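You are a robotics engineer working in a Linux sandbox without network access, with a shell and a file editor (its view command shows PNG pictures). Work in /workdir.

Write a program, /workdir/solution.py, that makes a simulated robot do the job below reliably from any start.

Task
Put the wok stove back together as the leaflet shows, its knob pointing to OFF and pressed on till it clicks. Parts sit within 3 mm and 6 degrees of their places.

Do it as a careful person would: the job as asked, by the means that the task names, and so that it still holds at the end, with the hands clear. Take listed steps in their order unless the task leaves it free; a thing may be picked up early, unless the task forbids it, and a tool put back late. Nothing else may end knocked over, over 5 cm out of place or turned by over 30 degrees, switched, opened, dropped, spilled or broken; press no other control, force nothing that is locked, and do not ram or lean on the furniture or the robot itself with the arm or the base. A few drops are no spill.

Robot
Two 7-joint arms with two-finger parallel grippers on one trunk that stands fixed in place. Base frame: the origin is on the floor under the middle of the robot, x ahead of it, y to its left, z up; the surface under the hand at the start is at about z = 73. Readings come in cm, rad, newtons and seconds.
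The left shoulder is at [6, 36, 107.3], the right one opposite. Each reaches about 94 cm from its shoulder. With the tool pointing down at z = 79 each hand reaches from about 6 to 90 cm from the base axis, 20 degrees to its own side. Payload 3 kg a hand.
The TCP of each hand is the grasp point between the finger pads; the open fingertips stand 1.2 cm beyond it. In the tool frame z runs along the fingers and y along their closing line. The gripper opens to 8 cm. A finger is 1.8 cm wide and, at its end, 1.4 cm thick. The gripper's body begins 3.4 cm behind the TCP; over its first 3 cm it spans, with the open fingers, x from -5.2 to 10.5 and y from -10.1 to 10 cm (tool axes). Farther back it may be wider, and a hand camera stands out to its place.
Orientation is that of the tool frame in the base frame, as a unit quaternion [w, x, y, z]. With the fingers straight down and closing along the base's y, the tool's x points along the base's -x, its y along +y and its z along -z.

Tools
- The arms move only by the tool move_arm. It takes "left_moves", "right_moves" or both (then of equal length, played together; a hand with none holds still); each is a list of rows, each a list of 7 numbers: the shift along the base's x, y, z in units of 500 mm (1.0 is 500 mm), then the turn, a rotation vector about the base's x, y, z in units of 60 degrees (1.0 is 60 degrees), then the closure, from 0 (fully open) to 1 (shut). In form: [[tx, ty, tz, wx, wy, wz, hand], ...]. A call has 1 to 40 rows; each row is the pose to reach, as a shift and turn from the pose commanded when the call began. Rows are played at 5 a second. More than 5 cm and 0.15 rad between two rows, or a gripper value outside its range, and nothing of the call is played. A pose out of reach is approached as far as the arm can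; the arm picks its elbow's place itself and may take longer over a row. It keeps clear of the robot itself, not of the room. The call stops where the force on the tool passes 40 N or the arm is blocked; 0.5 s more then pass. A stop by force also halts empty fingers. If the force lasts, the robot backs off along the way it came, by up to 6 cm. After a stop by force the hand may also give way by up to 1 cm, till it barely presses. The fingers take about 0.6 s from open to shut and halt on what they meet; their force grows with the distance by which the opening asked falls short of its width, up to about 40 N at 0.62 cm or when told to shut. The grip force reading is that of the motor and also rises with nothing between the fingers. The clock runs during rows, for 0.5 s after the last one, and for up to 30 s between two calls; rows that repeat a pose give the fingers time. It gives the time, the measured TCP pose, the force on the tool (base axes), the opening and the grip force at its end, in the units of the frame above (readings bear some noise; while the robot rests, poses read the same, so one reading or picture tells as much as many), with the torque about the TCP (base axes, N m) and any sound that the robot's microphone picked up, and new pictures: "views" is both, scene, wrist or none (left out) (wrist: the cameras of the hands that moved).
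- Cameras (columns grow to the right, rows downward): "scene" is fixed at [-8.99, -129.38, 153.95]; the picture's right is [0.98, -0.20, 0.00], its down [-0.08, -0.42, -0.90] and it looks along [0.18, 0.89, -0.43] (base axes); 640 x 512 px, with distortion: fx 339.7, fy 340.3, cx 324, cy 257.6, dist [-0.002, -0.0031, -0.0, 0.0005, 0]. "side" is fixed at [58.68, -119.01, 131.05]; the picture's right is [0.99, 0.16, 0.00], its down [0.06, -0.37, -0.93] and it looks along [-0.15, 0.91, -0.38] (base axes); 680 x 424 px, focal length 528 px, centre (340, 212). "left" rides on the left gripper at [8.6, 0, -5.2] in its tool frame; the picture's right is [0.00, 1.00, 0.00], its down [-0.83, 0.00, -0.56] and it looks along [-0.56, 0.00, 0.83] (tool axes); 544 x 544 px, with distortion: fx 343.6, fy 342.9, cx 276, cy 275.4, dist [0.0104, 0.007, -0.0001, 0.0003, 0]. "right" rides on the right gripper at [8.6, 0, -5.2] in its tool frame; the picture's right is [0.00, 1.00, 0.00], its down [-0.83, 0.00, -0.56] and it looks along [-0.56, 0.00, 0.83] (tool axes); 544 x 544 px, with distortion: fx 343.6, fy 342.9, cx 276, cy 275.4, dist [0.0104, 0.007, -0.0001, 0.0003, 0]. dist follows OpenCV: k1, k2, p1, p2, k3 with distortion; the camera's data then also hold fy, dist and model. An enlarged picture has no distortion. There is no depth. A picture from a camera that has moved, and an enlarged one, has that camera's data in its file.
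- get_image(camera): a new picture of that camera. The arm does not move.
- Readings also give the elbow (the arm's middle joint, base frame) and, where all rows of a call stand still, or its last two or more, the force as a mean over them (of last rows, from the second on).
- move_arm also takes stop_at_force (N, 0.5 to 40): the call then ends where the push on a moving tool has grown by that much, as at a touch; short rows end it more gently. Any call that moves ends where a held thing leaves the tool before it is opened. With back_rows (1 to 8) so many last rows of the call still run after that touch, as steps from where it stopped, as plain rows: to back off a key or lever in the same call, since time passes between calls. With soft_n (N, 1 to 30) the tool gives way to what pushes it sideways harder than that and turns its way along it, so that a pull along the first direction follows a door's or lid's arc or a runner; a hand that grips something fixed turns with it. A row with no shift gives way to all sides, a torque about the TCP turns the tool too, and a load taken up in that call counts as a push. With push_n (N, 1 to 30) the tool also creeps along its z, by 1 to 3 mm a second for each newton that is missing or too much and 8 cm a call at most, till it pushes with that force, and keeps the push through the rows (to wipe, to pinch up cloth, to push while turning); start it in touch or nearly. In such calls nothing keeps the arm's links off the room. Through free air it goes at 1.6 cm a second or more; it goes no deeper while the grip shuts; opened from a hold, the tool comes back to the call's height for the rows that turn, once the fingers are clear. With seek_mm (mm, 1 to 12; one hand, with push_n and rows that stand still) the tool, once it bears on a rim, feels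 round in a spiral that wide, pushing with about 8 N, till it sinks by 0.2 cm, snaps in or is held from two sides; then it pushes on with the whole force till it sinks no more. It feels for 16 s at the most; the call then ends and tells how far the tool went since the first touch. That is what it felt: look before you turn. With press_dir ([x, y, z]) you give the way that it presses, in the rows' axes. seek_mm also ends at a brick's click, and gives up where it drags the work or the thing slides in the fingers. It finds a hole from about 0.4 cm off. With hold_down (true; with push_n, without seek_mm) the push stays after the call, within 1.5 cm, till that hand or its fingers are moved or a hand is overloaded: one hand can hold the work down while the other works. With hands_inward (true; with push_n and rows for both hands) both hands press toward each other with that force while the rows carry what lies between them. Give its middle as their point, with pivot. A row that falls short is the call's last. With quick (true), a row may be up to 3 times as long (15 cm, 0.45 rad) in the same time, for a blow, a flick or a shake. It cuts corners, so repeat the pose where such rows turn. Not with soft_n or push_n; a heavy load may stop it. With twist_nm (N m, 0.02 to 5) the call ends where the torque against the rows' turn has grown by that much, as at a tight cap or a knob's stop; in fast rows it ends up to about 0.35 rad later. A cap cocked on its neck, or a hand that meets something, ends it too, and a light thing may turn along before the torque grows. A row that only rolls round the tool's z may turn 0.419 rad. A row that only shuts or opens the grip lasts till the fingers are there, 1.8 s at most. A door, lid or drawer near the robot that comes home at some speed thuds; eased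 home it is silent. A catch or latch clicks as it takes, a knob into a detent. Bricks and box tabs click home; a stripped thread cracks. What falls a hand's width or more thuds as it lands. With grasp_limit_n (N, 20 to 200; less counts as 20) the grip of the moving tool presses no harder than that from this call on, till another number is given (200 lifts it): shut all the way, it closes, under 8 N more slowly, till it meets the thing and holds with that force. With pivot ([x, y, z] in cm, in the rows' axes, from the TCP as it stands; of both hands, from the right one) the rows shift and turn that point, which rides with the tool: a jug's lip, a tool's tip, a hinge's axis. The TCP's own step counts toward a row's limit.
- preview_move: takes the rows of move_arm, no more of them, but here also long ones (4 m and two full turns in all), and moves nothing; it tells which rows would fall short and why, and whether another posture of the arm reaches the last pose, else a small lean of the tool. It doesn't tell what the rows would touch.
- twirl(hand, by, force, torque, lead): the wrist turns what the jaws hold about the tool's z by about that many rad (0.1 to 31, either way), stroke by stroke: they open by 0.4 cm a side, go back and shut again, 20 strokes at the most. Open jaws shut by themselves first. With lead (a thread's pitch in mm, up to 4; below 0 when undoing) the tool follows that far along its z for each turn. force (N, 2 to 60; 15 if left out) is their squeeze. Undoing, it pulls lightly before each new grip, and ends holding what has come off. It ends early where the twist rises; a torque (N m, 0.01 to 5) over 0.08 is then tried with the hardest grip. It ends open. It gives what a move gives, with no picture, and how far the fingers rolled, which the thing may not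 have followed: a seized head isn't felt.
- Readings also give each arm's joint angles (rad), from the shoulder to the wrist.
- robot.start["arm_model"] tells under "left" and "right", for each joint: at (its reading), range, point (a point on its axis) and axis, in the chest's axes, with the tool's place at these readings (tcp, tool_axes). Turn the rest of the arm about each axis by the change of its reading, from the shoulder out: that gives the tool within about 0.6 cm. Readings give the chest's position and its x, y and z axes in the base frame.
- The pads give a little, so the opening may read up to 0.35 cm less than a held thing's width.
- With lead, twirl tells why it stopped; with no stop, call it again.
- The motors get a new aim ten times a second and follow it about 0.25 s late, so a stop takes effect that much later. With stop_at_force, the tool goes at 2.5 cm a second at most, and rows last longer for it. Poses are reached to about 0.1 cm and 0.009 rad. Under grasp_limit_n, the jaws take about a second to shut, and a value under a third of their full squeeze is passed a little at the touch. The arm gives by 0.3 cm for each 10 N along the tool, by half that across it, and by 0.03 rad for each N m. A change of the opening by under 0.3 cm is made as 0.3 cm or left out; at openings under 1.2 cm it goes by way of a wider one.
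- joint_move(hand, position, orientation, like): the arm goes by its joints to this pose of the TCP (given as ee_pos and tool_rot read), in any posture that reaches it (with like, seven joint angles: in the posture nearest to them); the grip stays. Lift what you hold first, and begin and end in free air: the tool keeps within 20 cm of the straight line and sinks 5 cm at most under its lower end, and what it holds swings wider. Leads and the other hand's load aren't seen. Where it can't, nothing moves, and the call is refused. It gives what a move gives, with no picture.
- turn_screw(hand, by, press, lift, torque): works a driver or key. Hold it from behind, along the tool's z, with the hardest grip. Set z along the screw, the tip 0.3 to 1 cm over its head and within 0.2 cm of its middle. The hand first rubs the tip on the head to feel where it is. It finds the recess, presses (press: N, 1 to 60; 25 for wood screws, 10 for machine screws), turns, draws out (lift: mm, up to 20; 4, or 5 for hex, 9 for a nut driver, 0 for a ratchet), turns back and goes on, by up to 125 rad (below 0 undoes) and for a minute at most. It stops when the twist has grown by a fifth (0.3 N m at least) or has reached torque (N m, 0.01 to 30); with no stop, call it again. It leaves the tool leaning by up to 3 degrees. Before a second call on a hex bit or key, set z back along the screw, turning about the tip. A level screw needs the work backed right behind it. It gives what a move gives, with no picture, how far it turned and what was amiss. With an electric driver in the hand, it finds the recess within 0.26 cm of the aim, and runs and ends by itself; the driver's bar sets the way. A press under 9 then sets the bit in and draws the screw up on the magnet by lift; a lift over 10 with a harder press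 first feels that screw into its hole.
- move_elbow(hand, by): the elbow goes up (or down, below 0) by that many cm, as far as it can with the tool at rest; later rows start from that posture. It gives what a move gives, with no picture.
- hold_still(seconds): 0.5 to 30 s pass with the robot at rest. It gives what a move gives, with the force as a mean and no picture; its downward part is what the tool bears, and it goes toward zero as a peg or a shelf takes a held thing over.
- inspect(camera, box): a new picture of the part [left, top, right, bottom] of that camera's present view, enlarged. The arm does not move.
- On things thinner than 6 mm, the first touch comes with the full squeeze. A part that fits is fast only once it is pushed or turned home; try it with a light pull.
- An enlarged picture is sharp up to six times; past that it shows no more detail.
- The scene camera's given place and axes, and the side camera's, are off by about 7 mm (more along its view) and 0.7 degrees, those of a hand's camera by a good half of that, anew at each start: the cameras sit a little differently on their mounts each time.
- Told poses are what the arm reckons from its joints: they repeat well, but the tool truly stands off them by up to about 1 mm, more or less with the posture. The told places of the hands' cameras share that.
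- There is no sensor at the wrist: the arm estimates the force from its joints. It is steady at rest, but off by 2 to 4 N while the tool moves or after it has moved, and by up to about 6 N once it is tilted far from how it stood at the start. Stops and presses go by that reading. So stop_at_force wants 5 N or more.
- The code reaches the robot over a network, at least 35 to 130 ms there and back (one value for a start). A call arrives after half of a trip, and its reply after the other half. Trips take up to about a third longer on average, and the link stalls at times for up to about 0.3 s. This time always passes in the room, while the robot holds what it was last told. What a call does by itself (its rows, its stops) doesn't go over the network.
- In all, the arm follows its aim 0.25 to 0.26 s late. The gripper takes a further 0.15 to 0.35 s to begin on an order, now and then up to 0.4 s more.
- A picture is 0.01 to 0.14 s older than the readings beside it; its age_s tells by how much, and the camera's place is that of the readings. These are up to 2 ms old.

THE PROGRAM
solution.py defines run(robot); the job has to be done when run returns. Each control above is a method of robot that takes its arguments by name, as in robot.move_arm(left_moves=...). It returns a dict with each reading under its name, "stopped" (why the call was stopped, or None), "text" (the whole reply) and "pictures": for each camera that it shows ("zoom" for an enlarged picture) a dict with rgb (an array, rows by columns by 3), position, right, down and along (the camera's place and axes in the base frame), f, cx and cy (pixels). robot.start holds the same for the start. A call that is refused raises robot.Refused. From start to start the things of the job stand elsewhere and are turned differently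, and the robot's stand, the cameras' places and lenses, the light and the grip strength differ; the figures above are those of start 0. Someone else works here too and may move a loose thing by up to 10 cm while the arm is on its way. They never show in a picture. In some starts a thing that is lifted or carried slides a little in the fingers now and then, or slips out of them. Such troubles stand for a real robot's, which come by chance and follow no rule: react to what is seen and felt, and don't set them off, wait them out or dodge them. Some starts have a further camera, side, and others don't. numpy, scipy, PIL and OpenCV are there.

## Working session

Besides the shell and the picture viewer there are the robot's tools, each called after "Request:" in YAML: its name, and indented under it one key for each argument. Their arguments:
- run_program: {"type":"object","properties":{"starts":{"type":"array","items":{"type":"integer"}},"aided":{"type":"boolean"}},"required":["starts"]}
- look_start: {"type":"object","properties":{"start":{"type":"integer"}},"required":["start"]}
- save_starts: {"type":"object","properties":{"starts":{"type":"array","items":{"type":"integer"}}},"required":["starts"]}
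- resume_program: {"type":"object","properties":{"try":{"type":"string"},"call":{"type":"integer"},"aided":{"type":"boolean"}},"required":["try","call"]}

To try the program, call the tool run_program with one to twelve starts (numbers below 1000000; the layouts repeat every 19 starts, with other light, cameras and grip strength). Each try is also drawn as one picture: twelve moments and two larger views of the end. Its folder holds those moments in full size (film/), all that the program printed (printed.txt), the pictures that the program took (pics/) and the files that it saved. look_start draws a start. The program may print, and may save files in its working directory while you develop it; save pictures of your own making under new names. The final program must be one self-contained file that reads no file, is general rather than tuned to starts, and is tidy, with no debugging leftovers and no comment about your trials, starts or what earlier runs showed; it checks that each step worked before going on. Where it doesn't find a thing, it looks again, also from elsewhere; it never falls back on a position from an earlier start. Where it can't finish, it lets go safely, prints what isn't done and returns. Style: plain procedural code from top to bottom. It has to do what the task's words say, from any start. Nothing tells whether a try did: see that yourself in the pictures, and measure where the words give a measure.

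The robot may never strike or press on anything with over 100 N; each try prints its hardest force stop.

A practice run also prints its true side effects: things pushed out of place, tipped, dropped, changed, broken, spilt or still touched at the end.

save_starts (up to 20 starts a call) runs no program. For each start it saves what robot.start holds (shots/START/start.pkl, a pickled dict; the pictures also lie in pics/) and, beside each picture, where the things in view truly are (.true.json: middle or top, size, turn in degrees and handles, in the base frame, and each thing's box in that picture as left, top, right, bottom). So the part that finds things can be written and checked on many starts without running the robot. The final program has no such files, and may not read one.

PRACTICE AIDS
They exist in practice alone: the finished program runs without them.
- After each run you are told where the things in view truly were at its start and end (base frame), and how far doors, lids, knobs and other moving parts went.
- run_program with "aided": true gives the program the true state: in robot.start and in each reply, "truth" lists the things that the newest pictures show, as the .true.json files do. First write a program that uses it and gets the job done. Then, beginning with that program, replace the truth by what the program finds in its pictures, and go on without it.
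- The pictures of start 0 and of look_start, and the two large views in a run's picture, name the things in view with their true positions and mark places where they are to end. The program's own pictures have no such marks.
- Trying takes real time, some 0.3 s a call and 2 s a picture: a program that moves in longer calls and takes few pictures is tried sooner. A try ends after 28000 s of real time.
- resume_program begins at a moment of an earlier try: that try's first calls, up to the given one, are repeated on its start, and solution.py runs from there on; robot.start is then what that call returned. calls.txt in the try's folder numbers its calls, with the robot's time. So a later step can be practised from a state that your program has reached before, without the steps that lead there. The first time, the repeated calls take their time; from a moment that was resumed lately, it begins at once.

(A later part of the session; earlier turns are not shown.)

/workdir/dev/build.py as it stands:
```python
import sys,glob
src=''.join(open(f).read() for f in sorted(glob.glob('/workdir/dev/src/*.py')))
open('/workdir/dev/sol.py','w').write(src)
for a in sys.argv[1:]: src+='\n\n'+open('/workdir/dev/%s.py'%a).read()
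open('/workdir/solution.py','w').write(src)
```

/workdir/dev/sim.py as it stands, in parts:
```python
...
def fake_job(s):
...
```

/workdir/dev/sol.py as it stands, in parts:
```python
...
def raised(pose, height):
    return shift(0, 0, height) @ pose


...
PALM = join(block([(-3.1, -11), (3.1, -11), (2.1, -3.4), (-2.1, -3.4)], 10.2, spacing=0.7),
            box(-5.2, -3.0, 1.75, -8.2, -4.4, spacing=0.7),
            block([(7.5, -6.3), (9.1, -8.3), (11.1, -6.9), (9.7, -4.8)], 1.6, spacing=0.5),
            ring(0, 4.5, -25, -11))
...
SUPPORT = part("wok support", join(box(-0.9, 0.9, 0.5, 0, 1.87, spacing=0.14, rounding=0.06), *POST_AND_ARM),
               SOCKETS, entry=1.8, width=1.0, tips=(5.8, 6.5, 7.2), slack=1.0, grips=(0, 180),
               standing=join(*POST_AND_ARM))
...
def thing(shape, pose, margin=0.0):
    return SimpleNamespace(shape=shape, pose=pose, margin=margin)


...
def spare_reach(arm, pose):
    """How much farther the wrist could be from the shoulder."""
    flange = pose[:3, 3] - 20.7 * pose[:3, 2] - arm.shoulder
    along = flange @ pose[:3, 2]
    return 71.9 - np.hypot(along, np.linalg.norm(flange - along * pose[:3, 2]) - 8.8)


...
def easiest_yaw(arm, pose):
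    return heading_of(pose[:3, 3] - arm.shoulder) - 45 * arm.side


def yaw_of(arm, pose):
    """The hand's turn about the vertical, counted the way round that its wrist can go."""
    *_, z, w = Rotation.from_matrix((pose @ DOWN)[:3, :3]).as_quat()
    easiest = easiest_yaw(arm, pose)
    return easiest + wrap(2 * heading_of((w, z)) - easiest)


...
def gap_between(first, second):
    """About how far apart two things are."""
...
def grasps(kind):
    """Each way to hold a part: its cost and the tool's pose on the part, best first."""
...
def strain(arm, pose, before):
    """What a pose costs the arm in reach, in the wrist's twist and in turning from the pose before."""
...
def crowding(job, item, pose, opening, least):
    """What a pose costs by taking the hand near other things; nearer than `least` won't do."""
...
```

```bash
cd /workdir && python3 dev/sim.py | cut -c1-260; echo; grep -n "" runs/027_start63/log.txt | sed -n '/centre cap/,$p' | cut -c1-200 | tail -120
```

```text
0 drip p 78,35 | base 78,-22 | flame  78,-36 | ring c 64,-36 | crown 68,-24 | centre 49,-17 t13 | suppor 59,34 | suppor 59,28 | suppor 59,23 | suppor 59,18 | gas kn 47,-32 | stove 68,-2
1 drip p 80,38 | base 83,-18 | flame  83,-30 | ring c 69,-30 | crown 71,-18 | centre 52,2 | suppor 64,39 | suppor 64,34 | suppor 64,28 | suppor 64,22 | gas kn 59,-33 | stove 73,3
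2 drip p 72,22 | base 78,-22 | flame  78,-36 | ring c 63,-40 | crown 66,-22 | centre 49,-21 t13 | suppor 59,34 | suppor 59,28 | suppor 59,23 | suppor 59,18 | gas kn 48,-31 | stove 68,-2
3 drip p 83,25 | base 78,-22 | flame  75,-37 | ring c 60,-44 t14 | crown 68,-22 | centre 49,-9 t13 | suppor 59,34 | suppor 59,28 | suppor 59,23 | suppor 59,18 | gas kn 53,-29 | stove 68,-2
4 drip p 76,34 | base 78,-22 | flame  78,-36 | ring c 60,-27 | crown 87,-4 | centre 49,-8 t12 | suppor 59,34 | suppor 59,28 | suppor 59,23 | suppor 59,18 | gas kn 47,-27 | stove 68,-2
5 drip p 83,34 | base 88,-18 | flame  88,-30 | ring c 72,-38 t16 | crown 78,-15 | centre 59,5 t13 | suppor 69,39 | suppor 69,34 | suppor 69,28 | suppor 69,22 | gas kn 62,-25 | stove 78,3
6 drip p 87,33 | base 83,-18 | flame  83,-30 | ring c 69,-30 | crown 73,-15 | centre 52,-17 | suppor 64,39 | suppor 64,34 | suppor 64,28 | suppor 64,22 | gas kn 53,-26 t22 | stove 73,3
7 drip p 82,40 | base 83,-18 | flame  83,-30 | ring c 69,-30 | crown 71,-18 | centre 50,-17 | suppor 64,39 | suppor 64,34 | suppor 64,28 | suppor 64,22 | gas kn 56,-26 | stove 73,3
8 drip p 75,35 | base 78,-22 | flame  78,-36 | ring c 64,-36 | crown 67,-25 | centre 46,-21 | suppor 59,34 | suppor 59,28 | suppor 59,23 | suppor 59,18 | gas kn 54,-38 | stove 68,-2
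9 drip p 73,38 | base 78,-12 | flame  76,-27 | ring c 64,-26 | crown 66,-12 | centre 52,-10 | suppor 59,44 | suppor 59,38 | suppor 59,33 | suppor 59,28 | gas kn 45,-19 | stove 68,8
10 drip p 83,34 | base 83,-18 | flame  83,-30 | ring c 69,-30 | crown 71,-18 | centre 64,-14 | suppor 64,39 | suppor 64,34 | suppor 64,28 | suppor 64,22 | gas kn 54,-35 t26 | stove 73,3
11 drip p 81,42 | base 78,-12 | flame  76,-28 | ring c 62,-26 | crown 66,-12 | centre 54,-14 | suppor 59,44 | suppor 59,38 | suppor 59,33 | suppor 59,28 | gas kn 48,-28 | stove 68,8
12 drip p 84,24 | base 78,-22 | flame  78,-36 | ring c 62,-44 t13 | crown 66,-22 | centre 49,-25 t14 | suppor 59,34 | suppor 59,28 | suppor 59,23 | suppor 59,18 | gas kn 59,-33 | stove 68,-2
13 drip p 88,39 | base 83,-12 | flame  83,-26 | ring c 69,-32 t19 | crown 74,-14 | centre 54,7 t12 | suppor 64,44 | suppor 64,38 | suppor 64,33 | suppor 64,28 | gas kn 63,-22 | stove 73,8
14 drip p 77,34 | base 78,-22 | flame  78,-36 | ring c 64,-36 | crown 66,-22 | centre 49,-7 t13 | suppor 59,34 | suppor 59,28 | suppor 59,23 | suppor 59,18 | gas kn 47,-29 | stove 68,-2
15 drip p 85,24 t8 | base 78,-22 | flame  76,-37 | ring c 60,-43 t15 | crown 68,-21 | centre 49,7 t12 | suppor 59,34 | suppor 59,28 | suppor 59,23 | suppor 59,18 | gas kn 54,-27 | stove 68,-2
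16 drip p 81,24 | base 78,-22 | flame  77,-41 | ring c 61,-43 t15 | crown 66,-22 | centre 49,-25 t35 | suppor 59,34 | suppor 59,28 | suppor 59,23 | suppor 59,18 | gas kn 57,-31 | stove 68,-2
17 drip p 78,35 | base 78,-18 | flame  78,-30 | ring c 64,-30 | crown 68,-15 | centre 54,-19 | suppor 59,39 | suppor 59,34 | suppor 59,28 | suppor 59,22 | gas kn 54,-34 | stove 68,3
18 drip p 78,35 | base 78,-22 | flame  76,-43 t12 | ring c 64,-36 | crown 66,-22 | centre 53,-22 | suppor 59,34 | suppor 59,28 | suppor 59,23 | suppor 59,18 | gas kn 48,-32 | stove 68,-2

42:[107 170s] plan burner base right cost 1.4 yaw 45 lean 10 [0.   0.   4.44] reach 4.0 (0.1s)
43:[110 174s]   measure burner base [0.79] OK [ 82.8  -17.45  74.23] t0.1 h0.8 moved [0.02 0.03 0.01] 0.1deg
44:[114 180s] PICKED burner base 2.15
45:[117 184s]   measure burner base [0.8] OK [73.98  3.03 84.87] t0.1 h0.8 moved [0.02 0.01 0.03] 0.2deg
46:[118 184s]   stove 0.84 [74.12  3.03 81.22] t0.0 h0.1 moved [ 0.18 -0.01  0.  ]
47:[121 188s]   measure burner base [0.79] OK [74.13  2.95 83.82] t0.1 h1.3 moved [-0.03 -0.02 -0.01] 0.1deg
48:[122 188s]   stove 0.90 [74.1   3.01 81.22] t0.0 h0.2 moved [-0.03 -0.02  0.  ]
49:[128 197s] lower short 0.02 off [0.01 0.03 0.02] yaw 46 reach 5.5
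50:[133 203s]   measure burner base [0.74] OK [74.13  3.05 81.32] t0.2 h1.8 moved [0.   0.01 0.07] 0.3deg
51:[133 203s] SEATED burner base [ 0.03  0.04 -0.01] t0.2 h1.5
52:[133 203s] plan flame ring right cost 0.8 yaw 45 lean 0 [-3.07  3.07  1.92] reach 5.5 (0.2s)
53:[136 208s]   measure flame ring [0.75] OK [ 82.83 -30.49  74.24] t0.2 h0.3 moved [-0.11  0.02  0.11] 0.1deg
54:[136 208s] plan flame ring right cost 0.8 yaw 45 lean 0 [-3.07  3.07  1.92] reach 5.6 (0.2s)
55:[139 212s]   measure flame ring [0.78] OK [ 82.85 -30.42  74.22] t0.1 h1.1 moved [ 0.02  0.06 -0.01] 0.1deg
56:[143 219s] PICKED flame ring 1.64
57:[146 224s]   measure flame ring [0.75] OK [74.12  2.97 86.23] t0.1 h1.1 moved [ 0.01 -0.    0.01] 0.3deg
58:[147 224s]   stove 0.85 [74.09  3.07 81.22] t0.0 h-0.0 moved [-0.    0.06  0.  ]
59:[150 227s]   measure flame ring [0.76] OK [74.11  3.04 85.26] t0.1 h1.1 moved [-0.   -0.01  0.03] 0.1deg
60:[151 227s]   stove 0.82 [74.11  3.12 81.22] t0.0 h0.0 moved [0.02 0.04 0.  ]
61:[155 233s] lower short 0.03 off [-0.01  0.02  0.04] yaw 46 reach 3.2
62:[160 239s]   measure flame ring [0.84] OK [74.11  3.13 83.61] t0.2 h1.0 moved [-0.01 -0.02  0.05] 0.3deg
63:[160 239s] SEATED flame ring [-0.    0.01 -0.01] t0.2 h1.0
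64:[160 239s] plan ring cap right cost 2.8 yaw 45 lean 0 [-2.96  2.96  1.6 ] reach 19.1 (0.7s)
65:[163 244s]   measure ring cap [0.84] OK [ 68.85 -30.46  74.19] t0.2 h0.1 moved [-0.05  0.04  0.01] 0.1deg
66:[163 244s] plan ring cap right cost 2.8 yaw 45 lean 0 [-2.96  2.96  1.6 ] reach 19.2 (0.7s)
67:[166 249s]   measure ring cap [0.85] OK [ 68.83 -30.42  74.25] t0.2 h1.6 moved [-0.02  0.04  0.06] 0.0deg
68:[170 256s] PICKED ring cap 2.38
69:[173 261s]   measure ring cap [0.82] OK [74.14  3.07 87.05] t0.0 h1.4 moved [0.   0.02 0.01] 0.2deg
70:[174 261s]   stove 0.85 [74.11  3.07 81.22] t0.0 h0.0 moved [ 0.   -0.05  0.  ]
71:[177 264s]   measure ring cap [0.82] OK [74.1   2.99 86.07] t0.0 h1.6 moved [-0.    0.   -0.03] 0.0deg
72:[178 264s]   stove 0.86 [74.09  3.07 81.22] t0.0 h-0.0 moved [-0.02 -0.    0.  ]
73:[184 271s] lower short -0.00 off [0.09 0.02 0.01] yaw 47 reach 3.4
74:[189 278s]   measure ring cap [0.82] OK [74.19  3.1  84.34] t0.1 h1.6 moved [ 0.   -0.    0.12] 0.1deg
75:[189 278s] SEATED ring cap [0.1  0.04 0.02] t0.1 h1.6
76:[189 278s] plan burner crown right cost 1.8 yaw 75 lean 10 [0.   0.   3.02] reach 11.0 (0.4s)
77:[192 283s]   measure burner crown [0.86] OK [ 73.39 -15.3   74.24] t0.1 h0.0 moved [-0.1  -0.02  0.09] 0.1deg
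78:[192 283s] plan burner crown right cost 1.6 yaw 75 lean 10 [-0.    0.    3.02] reach 11.1 (0.4s)
79:[195 286s]   measure burner crown [0.9] OK [ 73.39 -15.28  74.24] t0.1 h0.0 moved [-0.01  0.02 -0.01] 0.1deg
80:[199 294s] PICKED burner crown 3.98
81:[202 297s]   measure burner crown [0.93] OK [74.13  3.01 88.08] t0.1 h0.2 moved [-0.01 -0.02  0.04] 0.0deg
82:[203 297s]   stove 0.88 [74.11  3.   81.22] t0.0 h0.1 moved [ 0.02 -0.07  0.  ]
83:[206 300s]   measure burner crown [0.94] OK [74.14  2.98 87.04] t0.2 h0.1 moved [ 0.03 -0.01 -0.05] 0.0deg
84:[207 300s]   stove 0.89 [74.09  3.   81.22] t0.0 h0.1 moved [-0.01  0.   -0.  ]
85:[213 310s] lower short 0.03 off [0.02 0.07 0.03] yaw 75 reach 4.8
86:[218 316s]   measure burner crown [0.84] OK [74.11  3.03 84.27] t0.1 h0.4 moved [-0.    0.04  0.13] 0.2deg
87:[218 316s] SEATED burner crown [0.02 0.03 0.06] t0.1 h0.3
88:[218 316s] plan centre cap left cost 1.8 yaw 0 lean 0 [-0.   0.   1.6] reach 9.3 (0.5s)
89:[223 328s]   measure centre cap [0.9] OK [ 51.41 -17.21  73.03] t0.2 h0.4 moved [-0.16  0.06  0.13] 0.6deg
90:[223 328s] plan centre cap right cost 1.6 yaw 0 lean 0 [0.  0.  1.6] reach 29.9 (0.3s)
91:[228 339s]   measure centre cap [0.88] OK [ 51.54 -17.23  73.04] t0.1 h0.4 moved [ 0.14 -0.03  0.02] 0.2deg
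92:[232 347s] PICKED centre cap 4.56
93:[235 352s]   measure centre cap [0.81] OK [74.16  3.02 88.88] t0.0 h0.3 moved [0.03 0.03 0.01] 0.1deg
94:[236 352s]   stove 0.84 [74.13  3.07 81.22] t0.0 h0.1 moved [0.04 0.07 0.  ]
95:[239 354s]   measure centre cap [0.8] OK [74.1   3.02 87.84] t0.1 h0.3 moved [-0.02  0.01  0.  ] 0.1deg
96:[240 354s]   stove 0.86 [74.13  3.06 81.22] t0.0 h0.0 moved [-0.   -0.01 -0.  ]
97:[259 375s] press [0.02 0.02 0.04][ 0.2 -1.2 25.4] [0.02 0.02 0.04][ 1.1  0.7 26.6] [-0.02 -0.02  0.05][ 0.7 -1.1  0.2] 13
98:[259 375s] lower short 0.05 off [-0.02 -0.02  0.05] yaw 0 reach 2.2
99:[264 380s]   measure centre cap [0.93] OK [74.15  3.05 86.1 ] t0.2 h0.3 moved [ 0.04  0.01 -0.05] 0.2deg
100:[264 380s] SEATED centre cap [ 0.03 -0.01 -0.  ] t0.2 h0.2
101:[264 380s] plan wok support left cost 5.3 yaw -0 lean 20 [0.   0.   7.24] reach 25.9 (0.4s)
102:[268 390s]   measure wok support [0.74] OK [64.66 22.57 74.22] t0.0 h-0.2 moved [-0.07 -0.03 -0.  ] 0.0deg
103:[268 390s] plan wok support left cost 5.3 yaw -0 lean 20 [0.   0.   7.24] reach 25.9 (0.4s)
104:[271 395s]   measure wok support [0.71, 0.7] OK [64.61 22.58 74.22] t0.0 h-0.3 moved [-0.05  0.01 -0.  ] 0.0deg
105:[275 402s] PICKED wok support 1.01
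106:[278 407s]   measure wok support [0.82] OK [81.4  -4.2  84.96] t0.5 h-44.6 moved [ 0.03 -0.04 -0.  ] 0.6deg
107:[279 407s]   stove 0.87 [73.96  3.14 81.22] t0.0 h-0.1 moved [-0.17  0.08 -0.  ]
108:[282 409s]   measure wok support [0.82] OK [81.24 -4.12 84.  ] t0.6 h-45.3 moved [0.05 0.02 0.03] 0.4deg
109:[283 409s]   stove 0.92 [73.99  3.13 81.22] t0.0 h-0.2 moved [ 0.03 -0.01 -0.  ]
110:[285 415s] lower short 0.03 off [0.04 0.   0.03] yaw -45 reach 1.3
111:[290 421s]   measure wok support [0.77] OK [81.16 -4.14 81.22] t0.0 h-45.2 moved [-0.02 -0.04  0.  ] 0.0deg
112:[290 421s] SEATED wok support [ 0.01 -0.04  0.  ] t0.0 h-0.1
113:[290 421s] plan wok support left cost 2.3 yaw 0 lean 10 [0.   0.   7.14] reach 24.3 (0.2s)
114:[293 426s]   measure wok support [0.66, 0.66] OK [64.66 28.08 74.22] t0.0 h-0.2 moved [-0.07 -0.02 -0.  ] 0.0deg
115:[293 426s] plan wok support left cost 2.0 yaw -0 lean 10 [-0.    0.    7.14] reach 24.4 (0.2s)
116:[296 430s]   measure wok support [0.69, 0.69] OK [64.7  28.05 74.22] t0.0 h-0.2 moved [ 0.04 -0.03 -0.  ] 0.0deg
117:[300 437s] PICKED wok support 1.01
118:[303 441s]   measure wok support [0.73] OK [81.14 10.26 85.31] t1.9 h45.4 moved [-0.14 -0.02  0.28] 1.7deg
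119:[304 441s]   stove 0.90 [73.94  3.08 81.22] t0.0 h-0.3 moved [-0.05 -0.05 -0.  ]
120:[307 444s]   measure wok support [0.73] OK [81.32 10.36 83.82] t0.4 h43.8 moved [ 0.09  0.11 -0.16] 0.4deg
121:[308 444s]   stove 0.92 [73.93  3.09 81.22] t0.0 h-0.2 moved [-0.01  0.   -0.  ]
122:[322 461s] press [ 0.02 -0.01  0.14][-1.2  0.5 13.6] [ 0.02 -0.01  0.14][-1.8  0.9 15.2] [ 0.03 -0.    0.15][ 0.8 -1.   1. ] 8
123:[322 461s] lower short 0.15 off [ 0.02 -0.05  0.15] yaw 46 reach 2.2
124:[327 467s]   measure wok support [0.67, 0.65] OK [81.19 10.25 81.22] t0.0 h44.0 moved [ 0.02 -0.01 -0.  ] 0.0deg
125:[327 467s] SEATED wok support [ 0.   -0.02 -0.  ] t0.0 h-0.8
126:[327 467s] plan wok support left cost 1.2 yaw -0 lean 0 [0. 0. 7.] reach 21.6 (0.0s)
127:[330 472s]   measure wok support [0.6, 0.6] OK [64.66 33.61 74.22] t0.0 h-0.1 moved [-0.03  0.02 -0.  ] 0.0deg
128:[330 472s] plan wok support left cost 0.9 yaw -0 lean 0 [-0.  0.  7.] reach 21.7 (0.0s)
129:[333 475s]   measure wok support [0.75] OK [64.67 33.56 74.22] t0.0 h-0.2 moved [ 0.01 -0.05  0.  ] 0.0deg
130:[337 482s] PICKED wok support 1.01
131:[341 490s]   measure wok support [0.71] OK [66.68 -4.02 85.1 ] t0.3 h-135.2 moved [-0.11  0.09  0.07] 0.5deg
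132:[342 490s]   stove 0.76 [74.04  3.13 81.22] t0.0 h-0.1 moved [ 0.11  0.05 -0.  ]
133:[345 492s]   measure wok support [0.63, 0.66, 0.68] OK [67.43 -3.64 84.13] t3.6 h-135.5 moved [0.54 0.38 0.11] 3.4deg
134:[346 492s]   stove 0.79 [74.06  3.13 81.22] t0.0 h-0.0 moved [ 0.02 -0.   -0.  ]
135:[349 496s]   measure wok support [0.6, 0.72] OK [66.43 -4.38 84.26] t3.9 h-134.4 moved [-0.44 -0.32  0.22] 3.9deg
136:[350 496s]   stove 0.84 [74.02  3.13 81.22] t0.0 h-0.0 moved [-0.04  0.   -0.  ]
137:[353 499s]   measure wok support [0.67, 0.68, 0.67, 0.67, 0.56] OK [66.93 -4.08 84.08] t0.0 h-135.0 moved [0.05 0.03 0.04] 0.1deg
138:[354 499s]   stove 0.77 [74.03  3.14 81.22] t0.0 h-0.0 moved [ 0.01  0.01 -0.  ]
139:[367 515s] press [0.07 0.04 0.41][ 1.7  4.3 14.1] [0.05 0.04 0.41][ 3.   4.4 15.3] [0.09 0.02 0.41][ 1.7  2.3 -0.2] 7
140:[367 515s] lower short 0.41 off [-0.11  0.04  0.41] yaw -135 reach 8.1
141:[371 519s]   measure wok support [0.72] OK [66.86 -4.13 84.96] t0.3 h-135.0 moved [-0.01 -0.01 -0.09] 0.4deg
142:[372 519s]   stove 0.78 [74.04  3.11 81.22] t0.0 h-0.1 moved [ 0.01 -0.03 -0.  ]
143:[375 522s]   measure wok support [0.66, 0.66, 0.62, 0.62, 0.59] OK [66.91 -4.18 84.04] t0.1 h-134.8 moved [-0.   -0.04 -0.02] 0.2deg
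144:[376 522s]   stove 0.79 [74.04  3.12 81.22] t0.0 h-0.1 moved [ 0.    0.01 -0.  ]
145:[389 539s] press [0.06 0.02 0.3 ][ 0.   3.2 14.3] [0.04 0.04 0.3 ][ 1.5  2.1 15.1] [0.06 0.05 0.3 ][1.  0.  0.5] 7
146:[389 539s] lower short 0.30 off [-0.06  0.01  0.3 ] yaw -135 reach 7.9
147:[393 543s]   measure wok support [0.73] OK [66.89 -4.04 85.07] t0.2 h-134.9 moved [0.   0.06 0.05] 0.3deg
148:[394 543s]   stove 0.75 [74.04  3.13 81.22] t0.0 h-0.0 moved [-0.01  0.01 -0.  ]
149:[397 546s]   measure wok support [0.68] OK [66.86 -4.05 84.07] t0.4 h-134.9 moved [0.03 0.02 0.11] 0.2deg
150:[398 546s]   stove 0.76 [74.04  3.13 81.22] t0.0 h-0.1 moved [ 0.   -0.01 -0.  ]
151:[404 555s] STOP stopped in row 16 (left hand): the force on the tool changed by as much as was asked; the commanded pose now lies on the row's line, as far along as the tool got {'left': [-1.1, 1.
152:[413 564s] press [0.02 0.04 0.47][-1.4  2.9 13.6] [0.03 0.02 0.47][-1.6  4.4 15.5] [0.06 0.06 0.46][-1.2  0.8  0. ] 9
153:[413 564s] lower short 0.46 off [-0.09  0.01  0.46] yaw -135 reach 8.1
154:[417 568s]   measure wok support [0.73] OK [66.89 -4.12 84.99] t0.5 h-135.7 moved [ 0.04 -0.02 -0.04] 0.5deg
155:[418 568s]   stove 0.77 [74.05  3.09 81.22] t0.0 h-0.0 moved [ 0.01 -0.04 -0.  ]
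156:[421 571s]   measure wok support [0.68, 0.58, 0.58, 0.61, 0.59] OK [66.89 -4.05 84.01] t0.3 h-134.7 moved [-0.02  0.06 -0.01] 0.5deg
157:[422 571s]   stove 0.79 [74.04  3.12 81.22] t0.0 h-0.0 moved [-0.01  0.03 -0.  ]
158:[428 580s] STOP stopped in row 16 (left hand): the force on the tool changed by as much as was asked; the commanded pose now lies on the row's line, as far along as the tool got {'left': [2.1, 3.1
159:[437 589s] press [0.04 0.03 0.41][ 0.1  5.3 14. ] [0.05 0.02 0.41][-0.3  5.5 15.4] [0.06 0.06 0.4 ][3.9 3.9 1.3] 9
160:[437 589s] lower short 0.40 off [-0.1  -0.01  0.4 ] yaw -135 reach 8.1
161:[442 599s] cpu 53
```

```bash
cd /workdir && ls runs/027_start63 | grep -v "^[dv][0-2]" | tr '\n' ' '; ls runs/027_start63/film; cat dev/mont.py; python3 dev/mont.py /tmp/a.png 3 600 0 runs/027_start63/d341* runs/027_start63/d345* runs/027_start63/d349* runs/027_start63/d353* runs/027_start63/d354* runs/027_start63/d375*
```

```text
calls.txt d303_wok_support.jpg d304_stove.jpg d307_wok_support.jpg d308_stove.jpg d327_wok_support.jpg d330_wok_support.jpg d333_wok_support.jpg d341_wok_support.jpg d342_stove.jpg d345_wok_support.jpg d346_stove.jpg d349_wok_support.jpg d350_stove.jpg d353_wok_support.jpg d354_stove.jpg d371_wok_support.jpg d372_stove.jpg d375_wok_support.jpg d376_stove.jpg d393_wok_support.jpg d394_stove.jpg d397_wok_support.jpg d398_stove.jpg d417_wok_support.jpg d418_stove.jpg d421_wok_support.jpg d422_stove.jpg film film.png log.txt pics printed.txt solution.py v303_wok_support.pkl v304_stove.pkl v307_wok_support.pkl v308_stove.pkl v327_wok_support.pkl v330_wok_support.pkl v333_wok_support.pkl v341_wok_support.pkl v342_stove.pkl v345_wok_support.pkl v346_stove.pkl v349_wok_support.pkl v350_stove.pkl v353_wok_support.pkl v354_stove.pkl v371_wok_support.pkl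 v372_stove.pkl v375_wok_support.pkl v376_stove.pkl v393_wok_support.pkl v394_stove.pkl v397_wok_support.pkl v398_stove.pkl v417_wok_support.pkl v418_stove.pkl v421_wok_support.pkl v422_stove.pkl 00_0s.png
01_30s.png
02_54s.png
03_91s.png
04_117s.png
05_148s.png
06_185s.png
07_236s.png
08_292s.png
09_408s.png
10_505s.png
11_599s.png
import sys
from PIL import Image, ImageDraw
def mont(out,files,cols=3,size=544,rot=180):
    ims=[Image.open(f).convert('RGB').rotate(rot) for f in files]
    rows=(len(ims)+cols-1)//cols
    M=Image.new('RGB',(cols*size,rows*size))
    for k,im in enumerate(ims):
        s=size/max(im.size); im=im.resize((int(im.width*s),int(im.height*s)),Image.LANCZOS)
        ImageDraw.Draw(im).text((3,3),'/'.join(files[k].split('/')[-2:]),fill=(255,255,0))
        M.paste(im,((k%cols)*size,(k//cols)*size))
    M.save(out)
if __name__=='__main__':
    mont(sys.argv[1],sys.argv[5:],int(sys.argv[2]),int(sys.argv[3]),int(sys.argv[4]))
```

View /tmp/a.png

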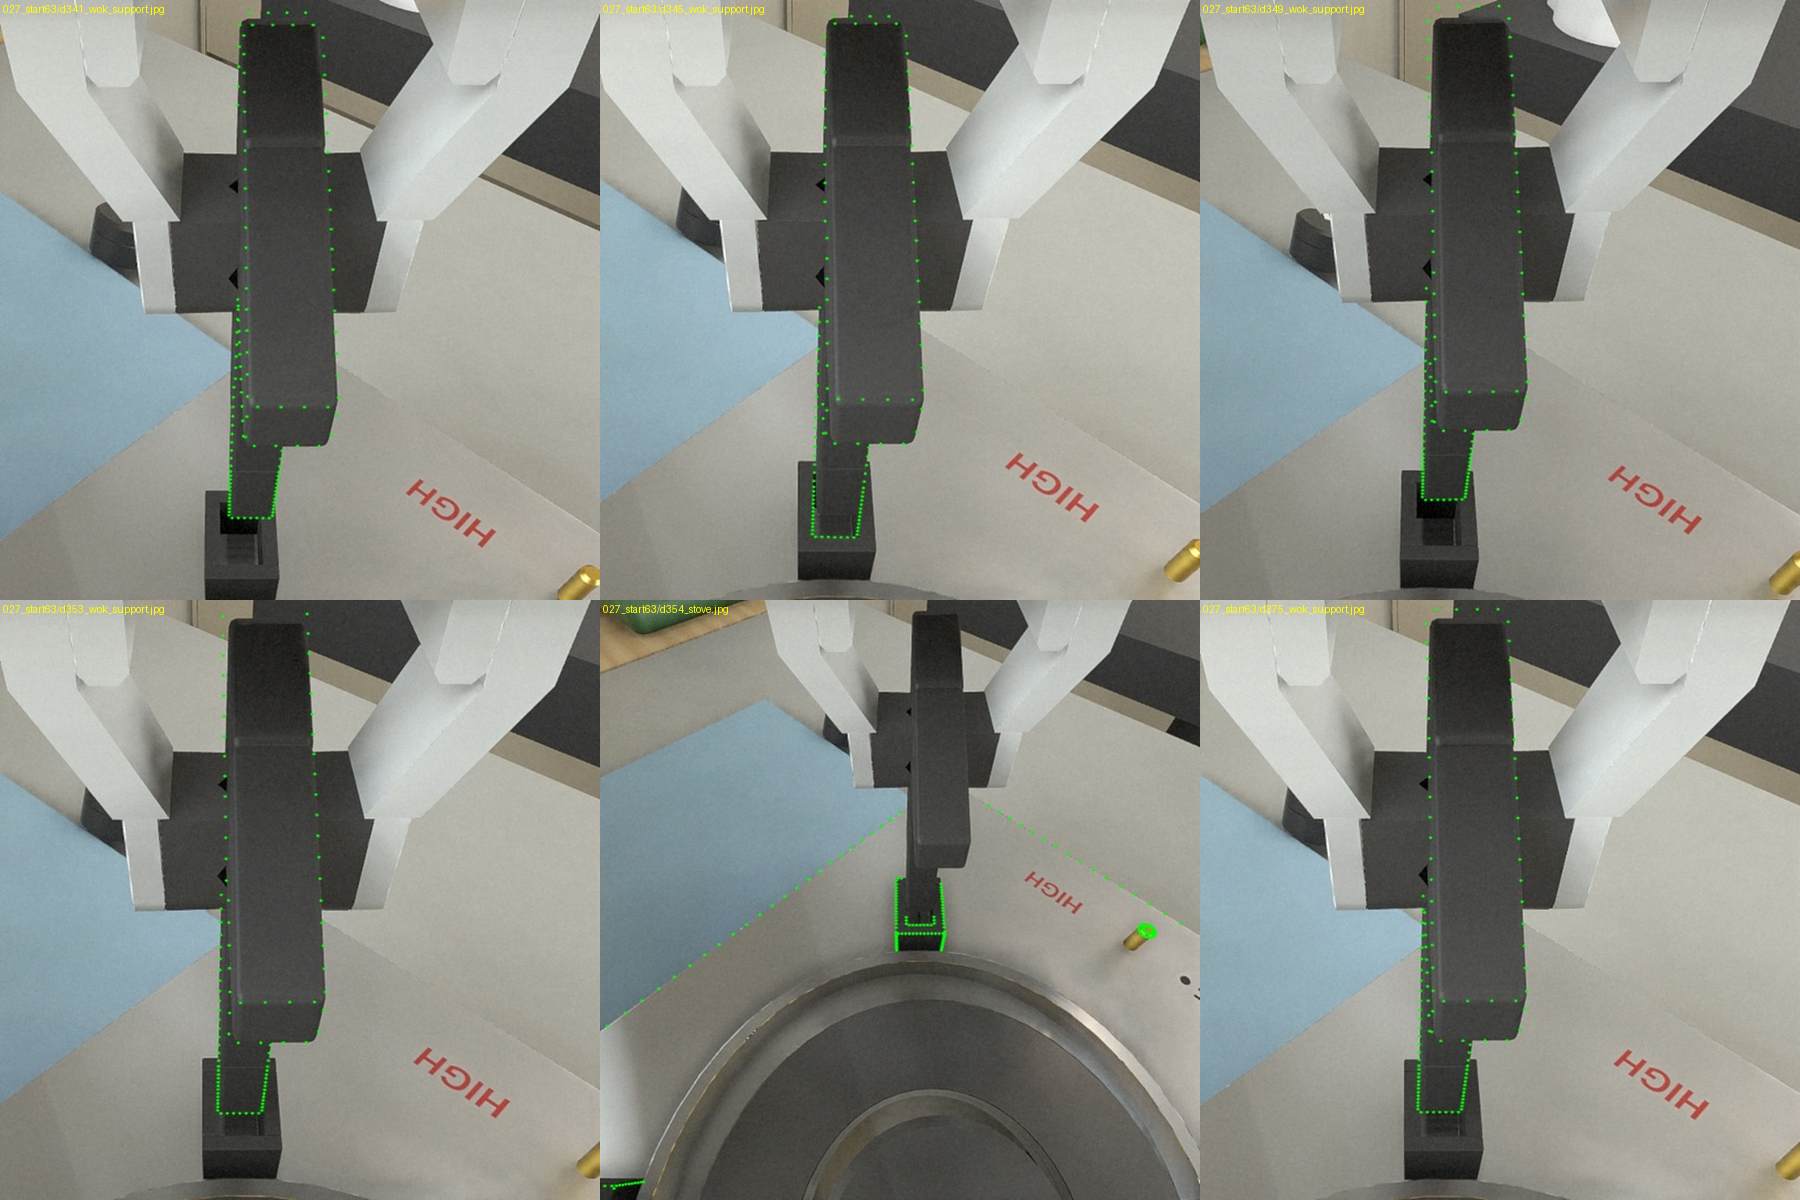

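```bash
cd /workdir && tail -12 runs/027_start62/log.txt | cut -c1-200; echo; grep -n "" runs/027_start69/log.txt | sed -n '/plan gas knob/,$p' | cut -c1-200 | head -60; grep -l . runs/*start43/log.txt runs/*start24/log.txt 2>/dev/null; ls runs | sed 's/_.*//' | uniq -c | tr '\n' ' '
```

```text
[226 359s]   measure centre cap [0.71, 0.71] OK [59.18  5.37 73.26] t12.7 h-1.0 moved [-0.04 -0.    0.01] 0.3deg
[230 366s] PICKED centre cap 4.52
[233 370s]   measure centre cap [0.74] OK [79.18  2.85 88.86] t0.7 h-1.0 moved [ 0.06 -0.06  0.02] 0.6deg
[234 370s]   stove 0.80 [79.26  3.02 81.26] t0.0 h-0.1 moved [0.16 0.11 0.  ]
[237 373s]   measure centre cap [0.76] OK [79.18  3.04 87.85] t0.3 h-1.1 moved [-0.06  0.02 -0.  ] 0.2deg
[238 373s]   stove 0.78 [79.24  3.02 81.26] t0.0 h-0.1 moved [-0.02  0.01  0.  ]
[258 396s] press [ 0.04 -0.03  0.01][ 0.7 -2.1 24.6] [ 0.04 -0.03  0.01][ 0.  -1.8 26.1] [-0.02 -0.04  0.01][ 1.5 -0.2 -1.6] 14
[258 396s] lower short 0.01 off [-0.02 -0.04  0.01] yaw -1 reach 3.4
[263 402s]   measure centre cap [0.84] OK [79.26  2.99 86.13] t0.6 h-1.1 moved [ 0.04  0.01 -0.01] 0.5deg
[263 402s] SEATED centre cap [ 0.02 -0.03 -0.01] t0.6 h-1.0
[263 402s] plan wok support None
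[266 410s] cpu 49

151:[381 562s] plan gas knob right cost 1.8 yaw 132 lean 0 [0.  0.  1.9] reach 26.3 (1.3s)
152:[386 574s]   measure gas knob [0.96] OK [ 58.99 -32.82  74.13] t0.7 h-137.6 moved [-0.09  0.02  0.11] 1.1deg
153:[386 574s] plan gas knob right cost 0.9 yaw 132 lean 0 [-0.  -0.   1.9] reach 26.1 (0.5s)
154:[389 578s]   measure gas knob [0.02, 0.03] NO [ 58.85 -34.31  73.91] t33.5 h-133.4 moved [-0.14 -1.49 -0.22] 34.2deg
155:[389 578s] PICK FAILED gas knob None
156:[389 578s] survey (48, -38, 0, -25)
157:[394 587s]   measure gas knob [0.95] OK [ 54.55 -37.89  74.09] t0.5 h-142.1 moved [ 0.16  0.06 -0.07] 0.5deg
158:[394 587s] missing []
159:[394 587s] plan gas knob right cost 1.7 yaw 128 lean 0 [-0.   0.   1.9] reach 30.9 (1.1s)
160:[398 597s]   measure gas knob [0.95] OK [ 54.37 -37.93  74.14] t0.8 h-141.9 moved [-0.18 -0.04  0.05] 1.1deg
161:[398 597s] plan gas knob right cost 0.9 yaw 128 lean 0 [0.  0.  1.9] reach 30.7 (0.5s)
162:[401 601s]   measure gas knob [0.89] OK [ 54.42 -37.92  74.13] t0.8 h-142.2 moved [ 0.05  0.01 -0.01] 0.1deg
163:[405 609s] PICKED gas knob 3.75
164:[407 616s] OPENING CHANGED 3.75 3.63 [56.14 -1.93 86.93] t179.8 h-179.8
165:[409 617s]   measure gas knob [0.85] OK [56.17 -1.92 83.32] t1.1 h90.2 moved [ 0.06  0.03 -1.2 ] 1.1deg
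166:[410 617s]   stove 0.56 [69.14 -2.03 81.16] t0.0 h0.1 moved [ 0.02 -0.09 -0.  ]
167:[416 626s] STOP stopped in row 13 (right hand): the force on the tool changed by as much as was asked; the commanded pose now lies on the row's line, as far along as the tool got {'right': [-1.5, 
168:[420 630s] SOUND heard snap
169:[421 631s] press [0.02 0.04 0.11][-2.5 -0.3 15.5] [-0.01 -0.03  0.  ][-2.5 -3.1 17.9] [-0.01 -0.03  0.  ][-1.1 -1.2  2. ] 5
170:[421 631s] lower short 0.00 off [-0.02 -0.    0.  ] yaw 0 reach 19.8
171:[426 637s]   measure gas knob [0.88] OK [56.14 -2.07 81.16] t0.5 h100.7 moved [-0.01 -0.02 -0.13] 0.6deg
172:[426 637s] NOT SEATED gas knob [-0.02  0.   -0.1 ] t0.6 h10.7
173:[426 637s] plan gas knob right cost 1.5 yaw 1 lean 10 [0.   0.   2.04] reach 23.0 (1.7s)
174:[429 642s]   measure gas knob [0.91] OK [56.1  -2.07 81.15] t0.4 h100.8 moved [-0.04 -0.   -0.01] 0.2deg
175:[429 642s] PICK FAILED gas knob None
176:[429 642s] survey (64, -1, 0, -15)
177:[432 645s]   measure gas knob [0.38, 0.49] NO [ 85.59 -19.44  74.9 ] t39.5 h-4.1 moved [ 0.36 -0.57  0.74] 39.5deg
178:[433 645s]   measure gas knob [0.4, 0.5] NO [ 90.02 -21.4   72.77] t30.3 h-1.2 moved [-1.52 -1.3  -0.19] 30.3deg
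179:[433 645s] missing ['gas knob']
180:[433 645s] survey (42, 1, 0, -30)
181:[436 654s] missing ['gas knob']
182:[436 654s] survey (66, -22, 0, -15)
183:[440 661s]   measure gas knob [0.53, 0.51] NO [ 90.1  -30.52  73.32] t1.8 h0.1 moved [-0.08  0.12  0.36] 1.8deg
184:[441 661s]   measure gas knob [0.38, 0.82] NO [ 95.09 -19.09  72.92] t46.9 h6.0 moved [ 0.63  1.01 -0.04] 46.9deg
185:[441 661s] missing ['gas knob']
186:[441 661s] survey (80, -12, 170, -35)
187:[445 670s]   measure gas knob [0.41, 0.57] NO [ 92.67 -17.6   74.5 ] t33.8 h6.8 moved [-1.38  0.45  1.54] 33.8deg
188:[446 670s]   measure gas knob [0.37, 0.45] NO [ 93.92 -43.52  73.7 ] t44.1 h0.4 moved [ 1.1  -1.47  0.74] 44.1deg
189:[447 670s]   measure gas knob [0.36, 0.4] NO [ 87.   -46.12  73.76] t19.2 h0.4 moved [0.13 0.24 0.8 ] 19.2deg
190:[448 670s]   measure gas knob [0.27, 0.3] NO [ 86.27 -15.15  75.46] t30.5 h-5.9 moved [-1.14 -0.85  1.3 ] 30.5deg
191:[448 670s] missing ['gas knob']
192:[448 670s] survey (66, 22, 0, -15)
193:[453 684s]   measure gas knob [0.2, 0.26] NO [59.52 19.26 74.56] t45.9 h-4.6 moved [0.47 1.37 0.4 ] 45.9deg
194:[454 684s]   measure gas knob [0.18, 0.26] NO [59.17 25.03 73.9 ] t56.4 h3.8 moved [ 0.12  1.97 -0.26] 56.4deg
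195:[455 684s]   measure gas knob [0.21, 0.24] NO [59.75 26.46 74.6 ] t54.2 h8.7 moved [ 0.7  -2.07  0.44] 54.2deg
196:[455 684s] missing ['gas knob']
197:[455 684s] survey (80, 12, -170, -35)
198:[458 694s] missing ['gas knob']
199:[458 694s] survey (48, -38, 0, -25)
200:[462 704s] missing ['gas knob']
201:[462 704s] survey (48, 38, 0, -25)
202:[466 709s]   measure gas knob [0.24, 0.25] NO [23.21 46.81 73.06] t18.6 h0.4 moved [-0.69  0.17  0.1 ] 18.6deg
203:[466 709s] missing ['gas knob']
204:[466 709s] survey (72, -45, 60, -15)
205:[470 716s]   measure gas knob [0.35, 0.48] NO [ 88.42 -42.74  73.49] t35.0 h0.2 moved [0.52 0.54 0.53] 35.0deg
206:[471 716s]   measure gas knob [0.43, 0.46] NO [ 97.32 -19.34  72.88] t32.6 h-5.1 moved [ 1.22  0.3  -0.08] 32.6deg
207:[472 716s]   measure gas knob [0.31, 0.34] NO [ 86.28 -18.84  74.42] t39.9 h-5.9 moved [-0.91 -0.57  0.26] 39.9deg
208:[472 716s] missing ['gas knob']
209:[472 716s] survey (72, 45, -60, -15)
210:[475 725s] missing ['gas knob']
runs/024_start43/log.txt
      1 002       1 003       1 004       1 005       1 006       1 007       1 008       1 009      10 010       9 011       1 012       1 013       1 014       1 015       6 016       1 017       1 018       1 019       1 020       1 021       1 022      12 023       8 024       1 025       4 026      12 027 
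```

```bash
cd /workdir/dev && python3 build.py debug && cat > t20.py <<'E'
from sim import *
job=fake_job(5)
for it in job.items[:6]: it.seated=True
for k in (6,7):
    it=job.items[k]
    print('seat',(job.stove@it.seat)[:3,3])
    for arm in job.arms:
        for cost,g in grasps(SUPPORT):
            P=job.stove@it.seat@g
            r=min(spare_reach(arm,P),spare_reach(arm,raised(P,5))); 
            if r<-2 or abs(g[2,3]-7)>0.5: continue
            print(arm.hand,'cost %.1f'%cost,g[:3,3],'z',g[:3,2],'x',g[:3,0],'reach %.1f %.1f'%(spare_reach(arm,P),r),'yaw %.0f tw %.0f'%(yaw_of(arm,P),yaw_of(arm,P)-easiest_yaw(arm,P)),'palm %.1f'%gap_between(thing(PALM,g),thing(SUPPORT.shape,np.eye(4))),'crowd %.1f'%crowding(job,it,P,2,0.12), 'pick strain %.1f crowd %.1f'%(strain(arm,it.pose@g,arm.aim),crowding(job,it,it.pose@g,2.3,0.12)))
E
OMP_NUM_THREADS=1 python3 t20.py
```

```text
seat [86.31 -4.21 81.2 ]
right cost 4.0 [0.  0.  7.3] z [ 0.64 -0.   -0.77] x [ 0.77 -0.    0.64] reach -1.5 -1.5 yaw 135 tw 68 palm 0.9 crowd 0.0 pick strain inf crowd 0.0
left cost 3.0 [0.   0.   7.29] z [ 0.5  -0.   -0.87] x [ 0.87 -0.    0.5 ] reach -0.6 -0.6 yaw -225 tw -153 palm 1.4 crowd 0.0 pick strain 2.3 crowd 0.0
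left cost 4.0 [0.  0.  7.3] z [ 0.64 -0.   -0.77] x [ 0.77 -0.    0.64] reach 1.2 1.2 yaw -225 tw -153 palm 0.9 crowd 0.0 pick strain 2.3 crowd 0.0
left cost 4.3 [0.   0.   7.29] z [ 0.5   0.   -0.87] x [-0.87  0.   -0.5 ] reach -0.6 -0.6 yaw -45 tw 27 palm 1.4 crowd inf pick strain 0.0 crowd 0.0
seat [86.31 10.21 81.2 ]
right cost 4.0 [0.  0.  7.3] z [ 0.64 -0.   -0.77] x [ 0.77 -0.    0.64] reach -1.5 -1.5 yaw 225 tw 150 palm 0.9 crowd 0.0 pick strain inf crowd 0.0
left cost 2.0 [0.   0.   7.24] z [ 0.34 -0.   -0.94] x [ 0.94 -0.    0.34] reach -0.7 -0.9 yaw -135 tw -72 palm 1.8 crowd 0.0 pick strain 2.1 crowd 0.0
left cost 2.9 [0.   0.   7.24] z [ 0.34  0.   -0.94] x [-0.94  0.   -0.34] reach -0.7 -0.9 yaw 45 tw 108 palm 1.8 crowd 0.0 pick strain 0.0 crowd 0.0
left cost 3.0 [0.   0.   7.29] z [ 0.5  -0.   -0.87] x [ 0.87 -0.    0.5 ] reach 0.4 0.3 yaw -135 tw -72 palm 1.4 crowd 0.0 pick strain 2.1 crowd 0.0
left cost 4.0 [0.  0.  7.3] z [ 0.64 -0.   -0.77] x [ 0.77 -0.    0.64] reach 1.2 1.2 yaw -135 tw -72 palm 0.9 crowd 0.0 pick strain 2.1 crowd 0.0
left cost 4.3 [0.   0.   7.29] z [ 0.5   0.   -0.87] x [-0.87  0.   -0.5 ] reach 0.4 0.3 yaw 45 tw 108 palm 1.4 crowd inf pick strain 0.0 crowd 0.0
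```

```bash
cd /workdir && python3 dev/mont.py /tmp/a.png 3 560 0 runs/027_start69/d401* runs/027_start69/d409* runs/027_start69/d410* runs/027_start69/d426* runs/027_start69/d429* runs/027_start69/film/11*; sed -n 400,432p runs/027_start69/calls.txt | cut -c1-150; cat runs/027_start69/printed.txt
```

```text
400 600.9 s move_arm
401 601.0 s inspect
402 602.3 s move_arm
403 604.7 s move_arm
404 606.8 s move_arm
405 608.7 s move_arm
406 614.0 s move_arm
407 615.6 s move_arm
408 616.7 s move_arm
409 616.8 s inspect
410 617.1 s inspect
411 618.5 s move_arm
412 619.5 s move_arm
413 620.5 s move_arm
414 621.6 s move_arm
415 622.6 s move_arm
416 625.8 s move_arm
417 626.8 s move_arm
418 627.8 s move_arm
419 628.9 s move_arm
420 629.9 s move_arm
421 630.9 s move_arm
422 632.6 s move_arm
423 634.6 s move_arm
424 636.2 s move_arm
425 637.2 s move_arm
426 637.4 s inspect
427 640.6 s move_arm
428 642.2 s move_arm
429 642.3 s inspect
430 644.8 s move_arm
431 645.0 s inspect
432 645.6 s inspect
Not done: the gas knob was not found
```

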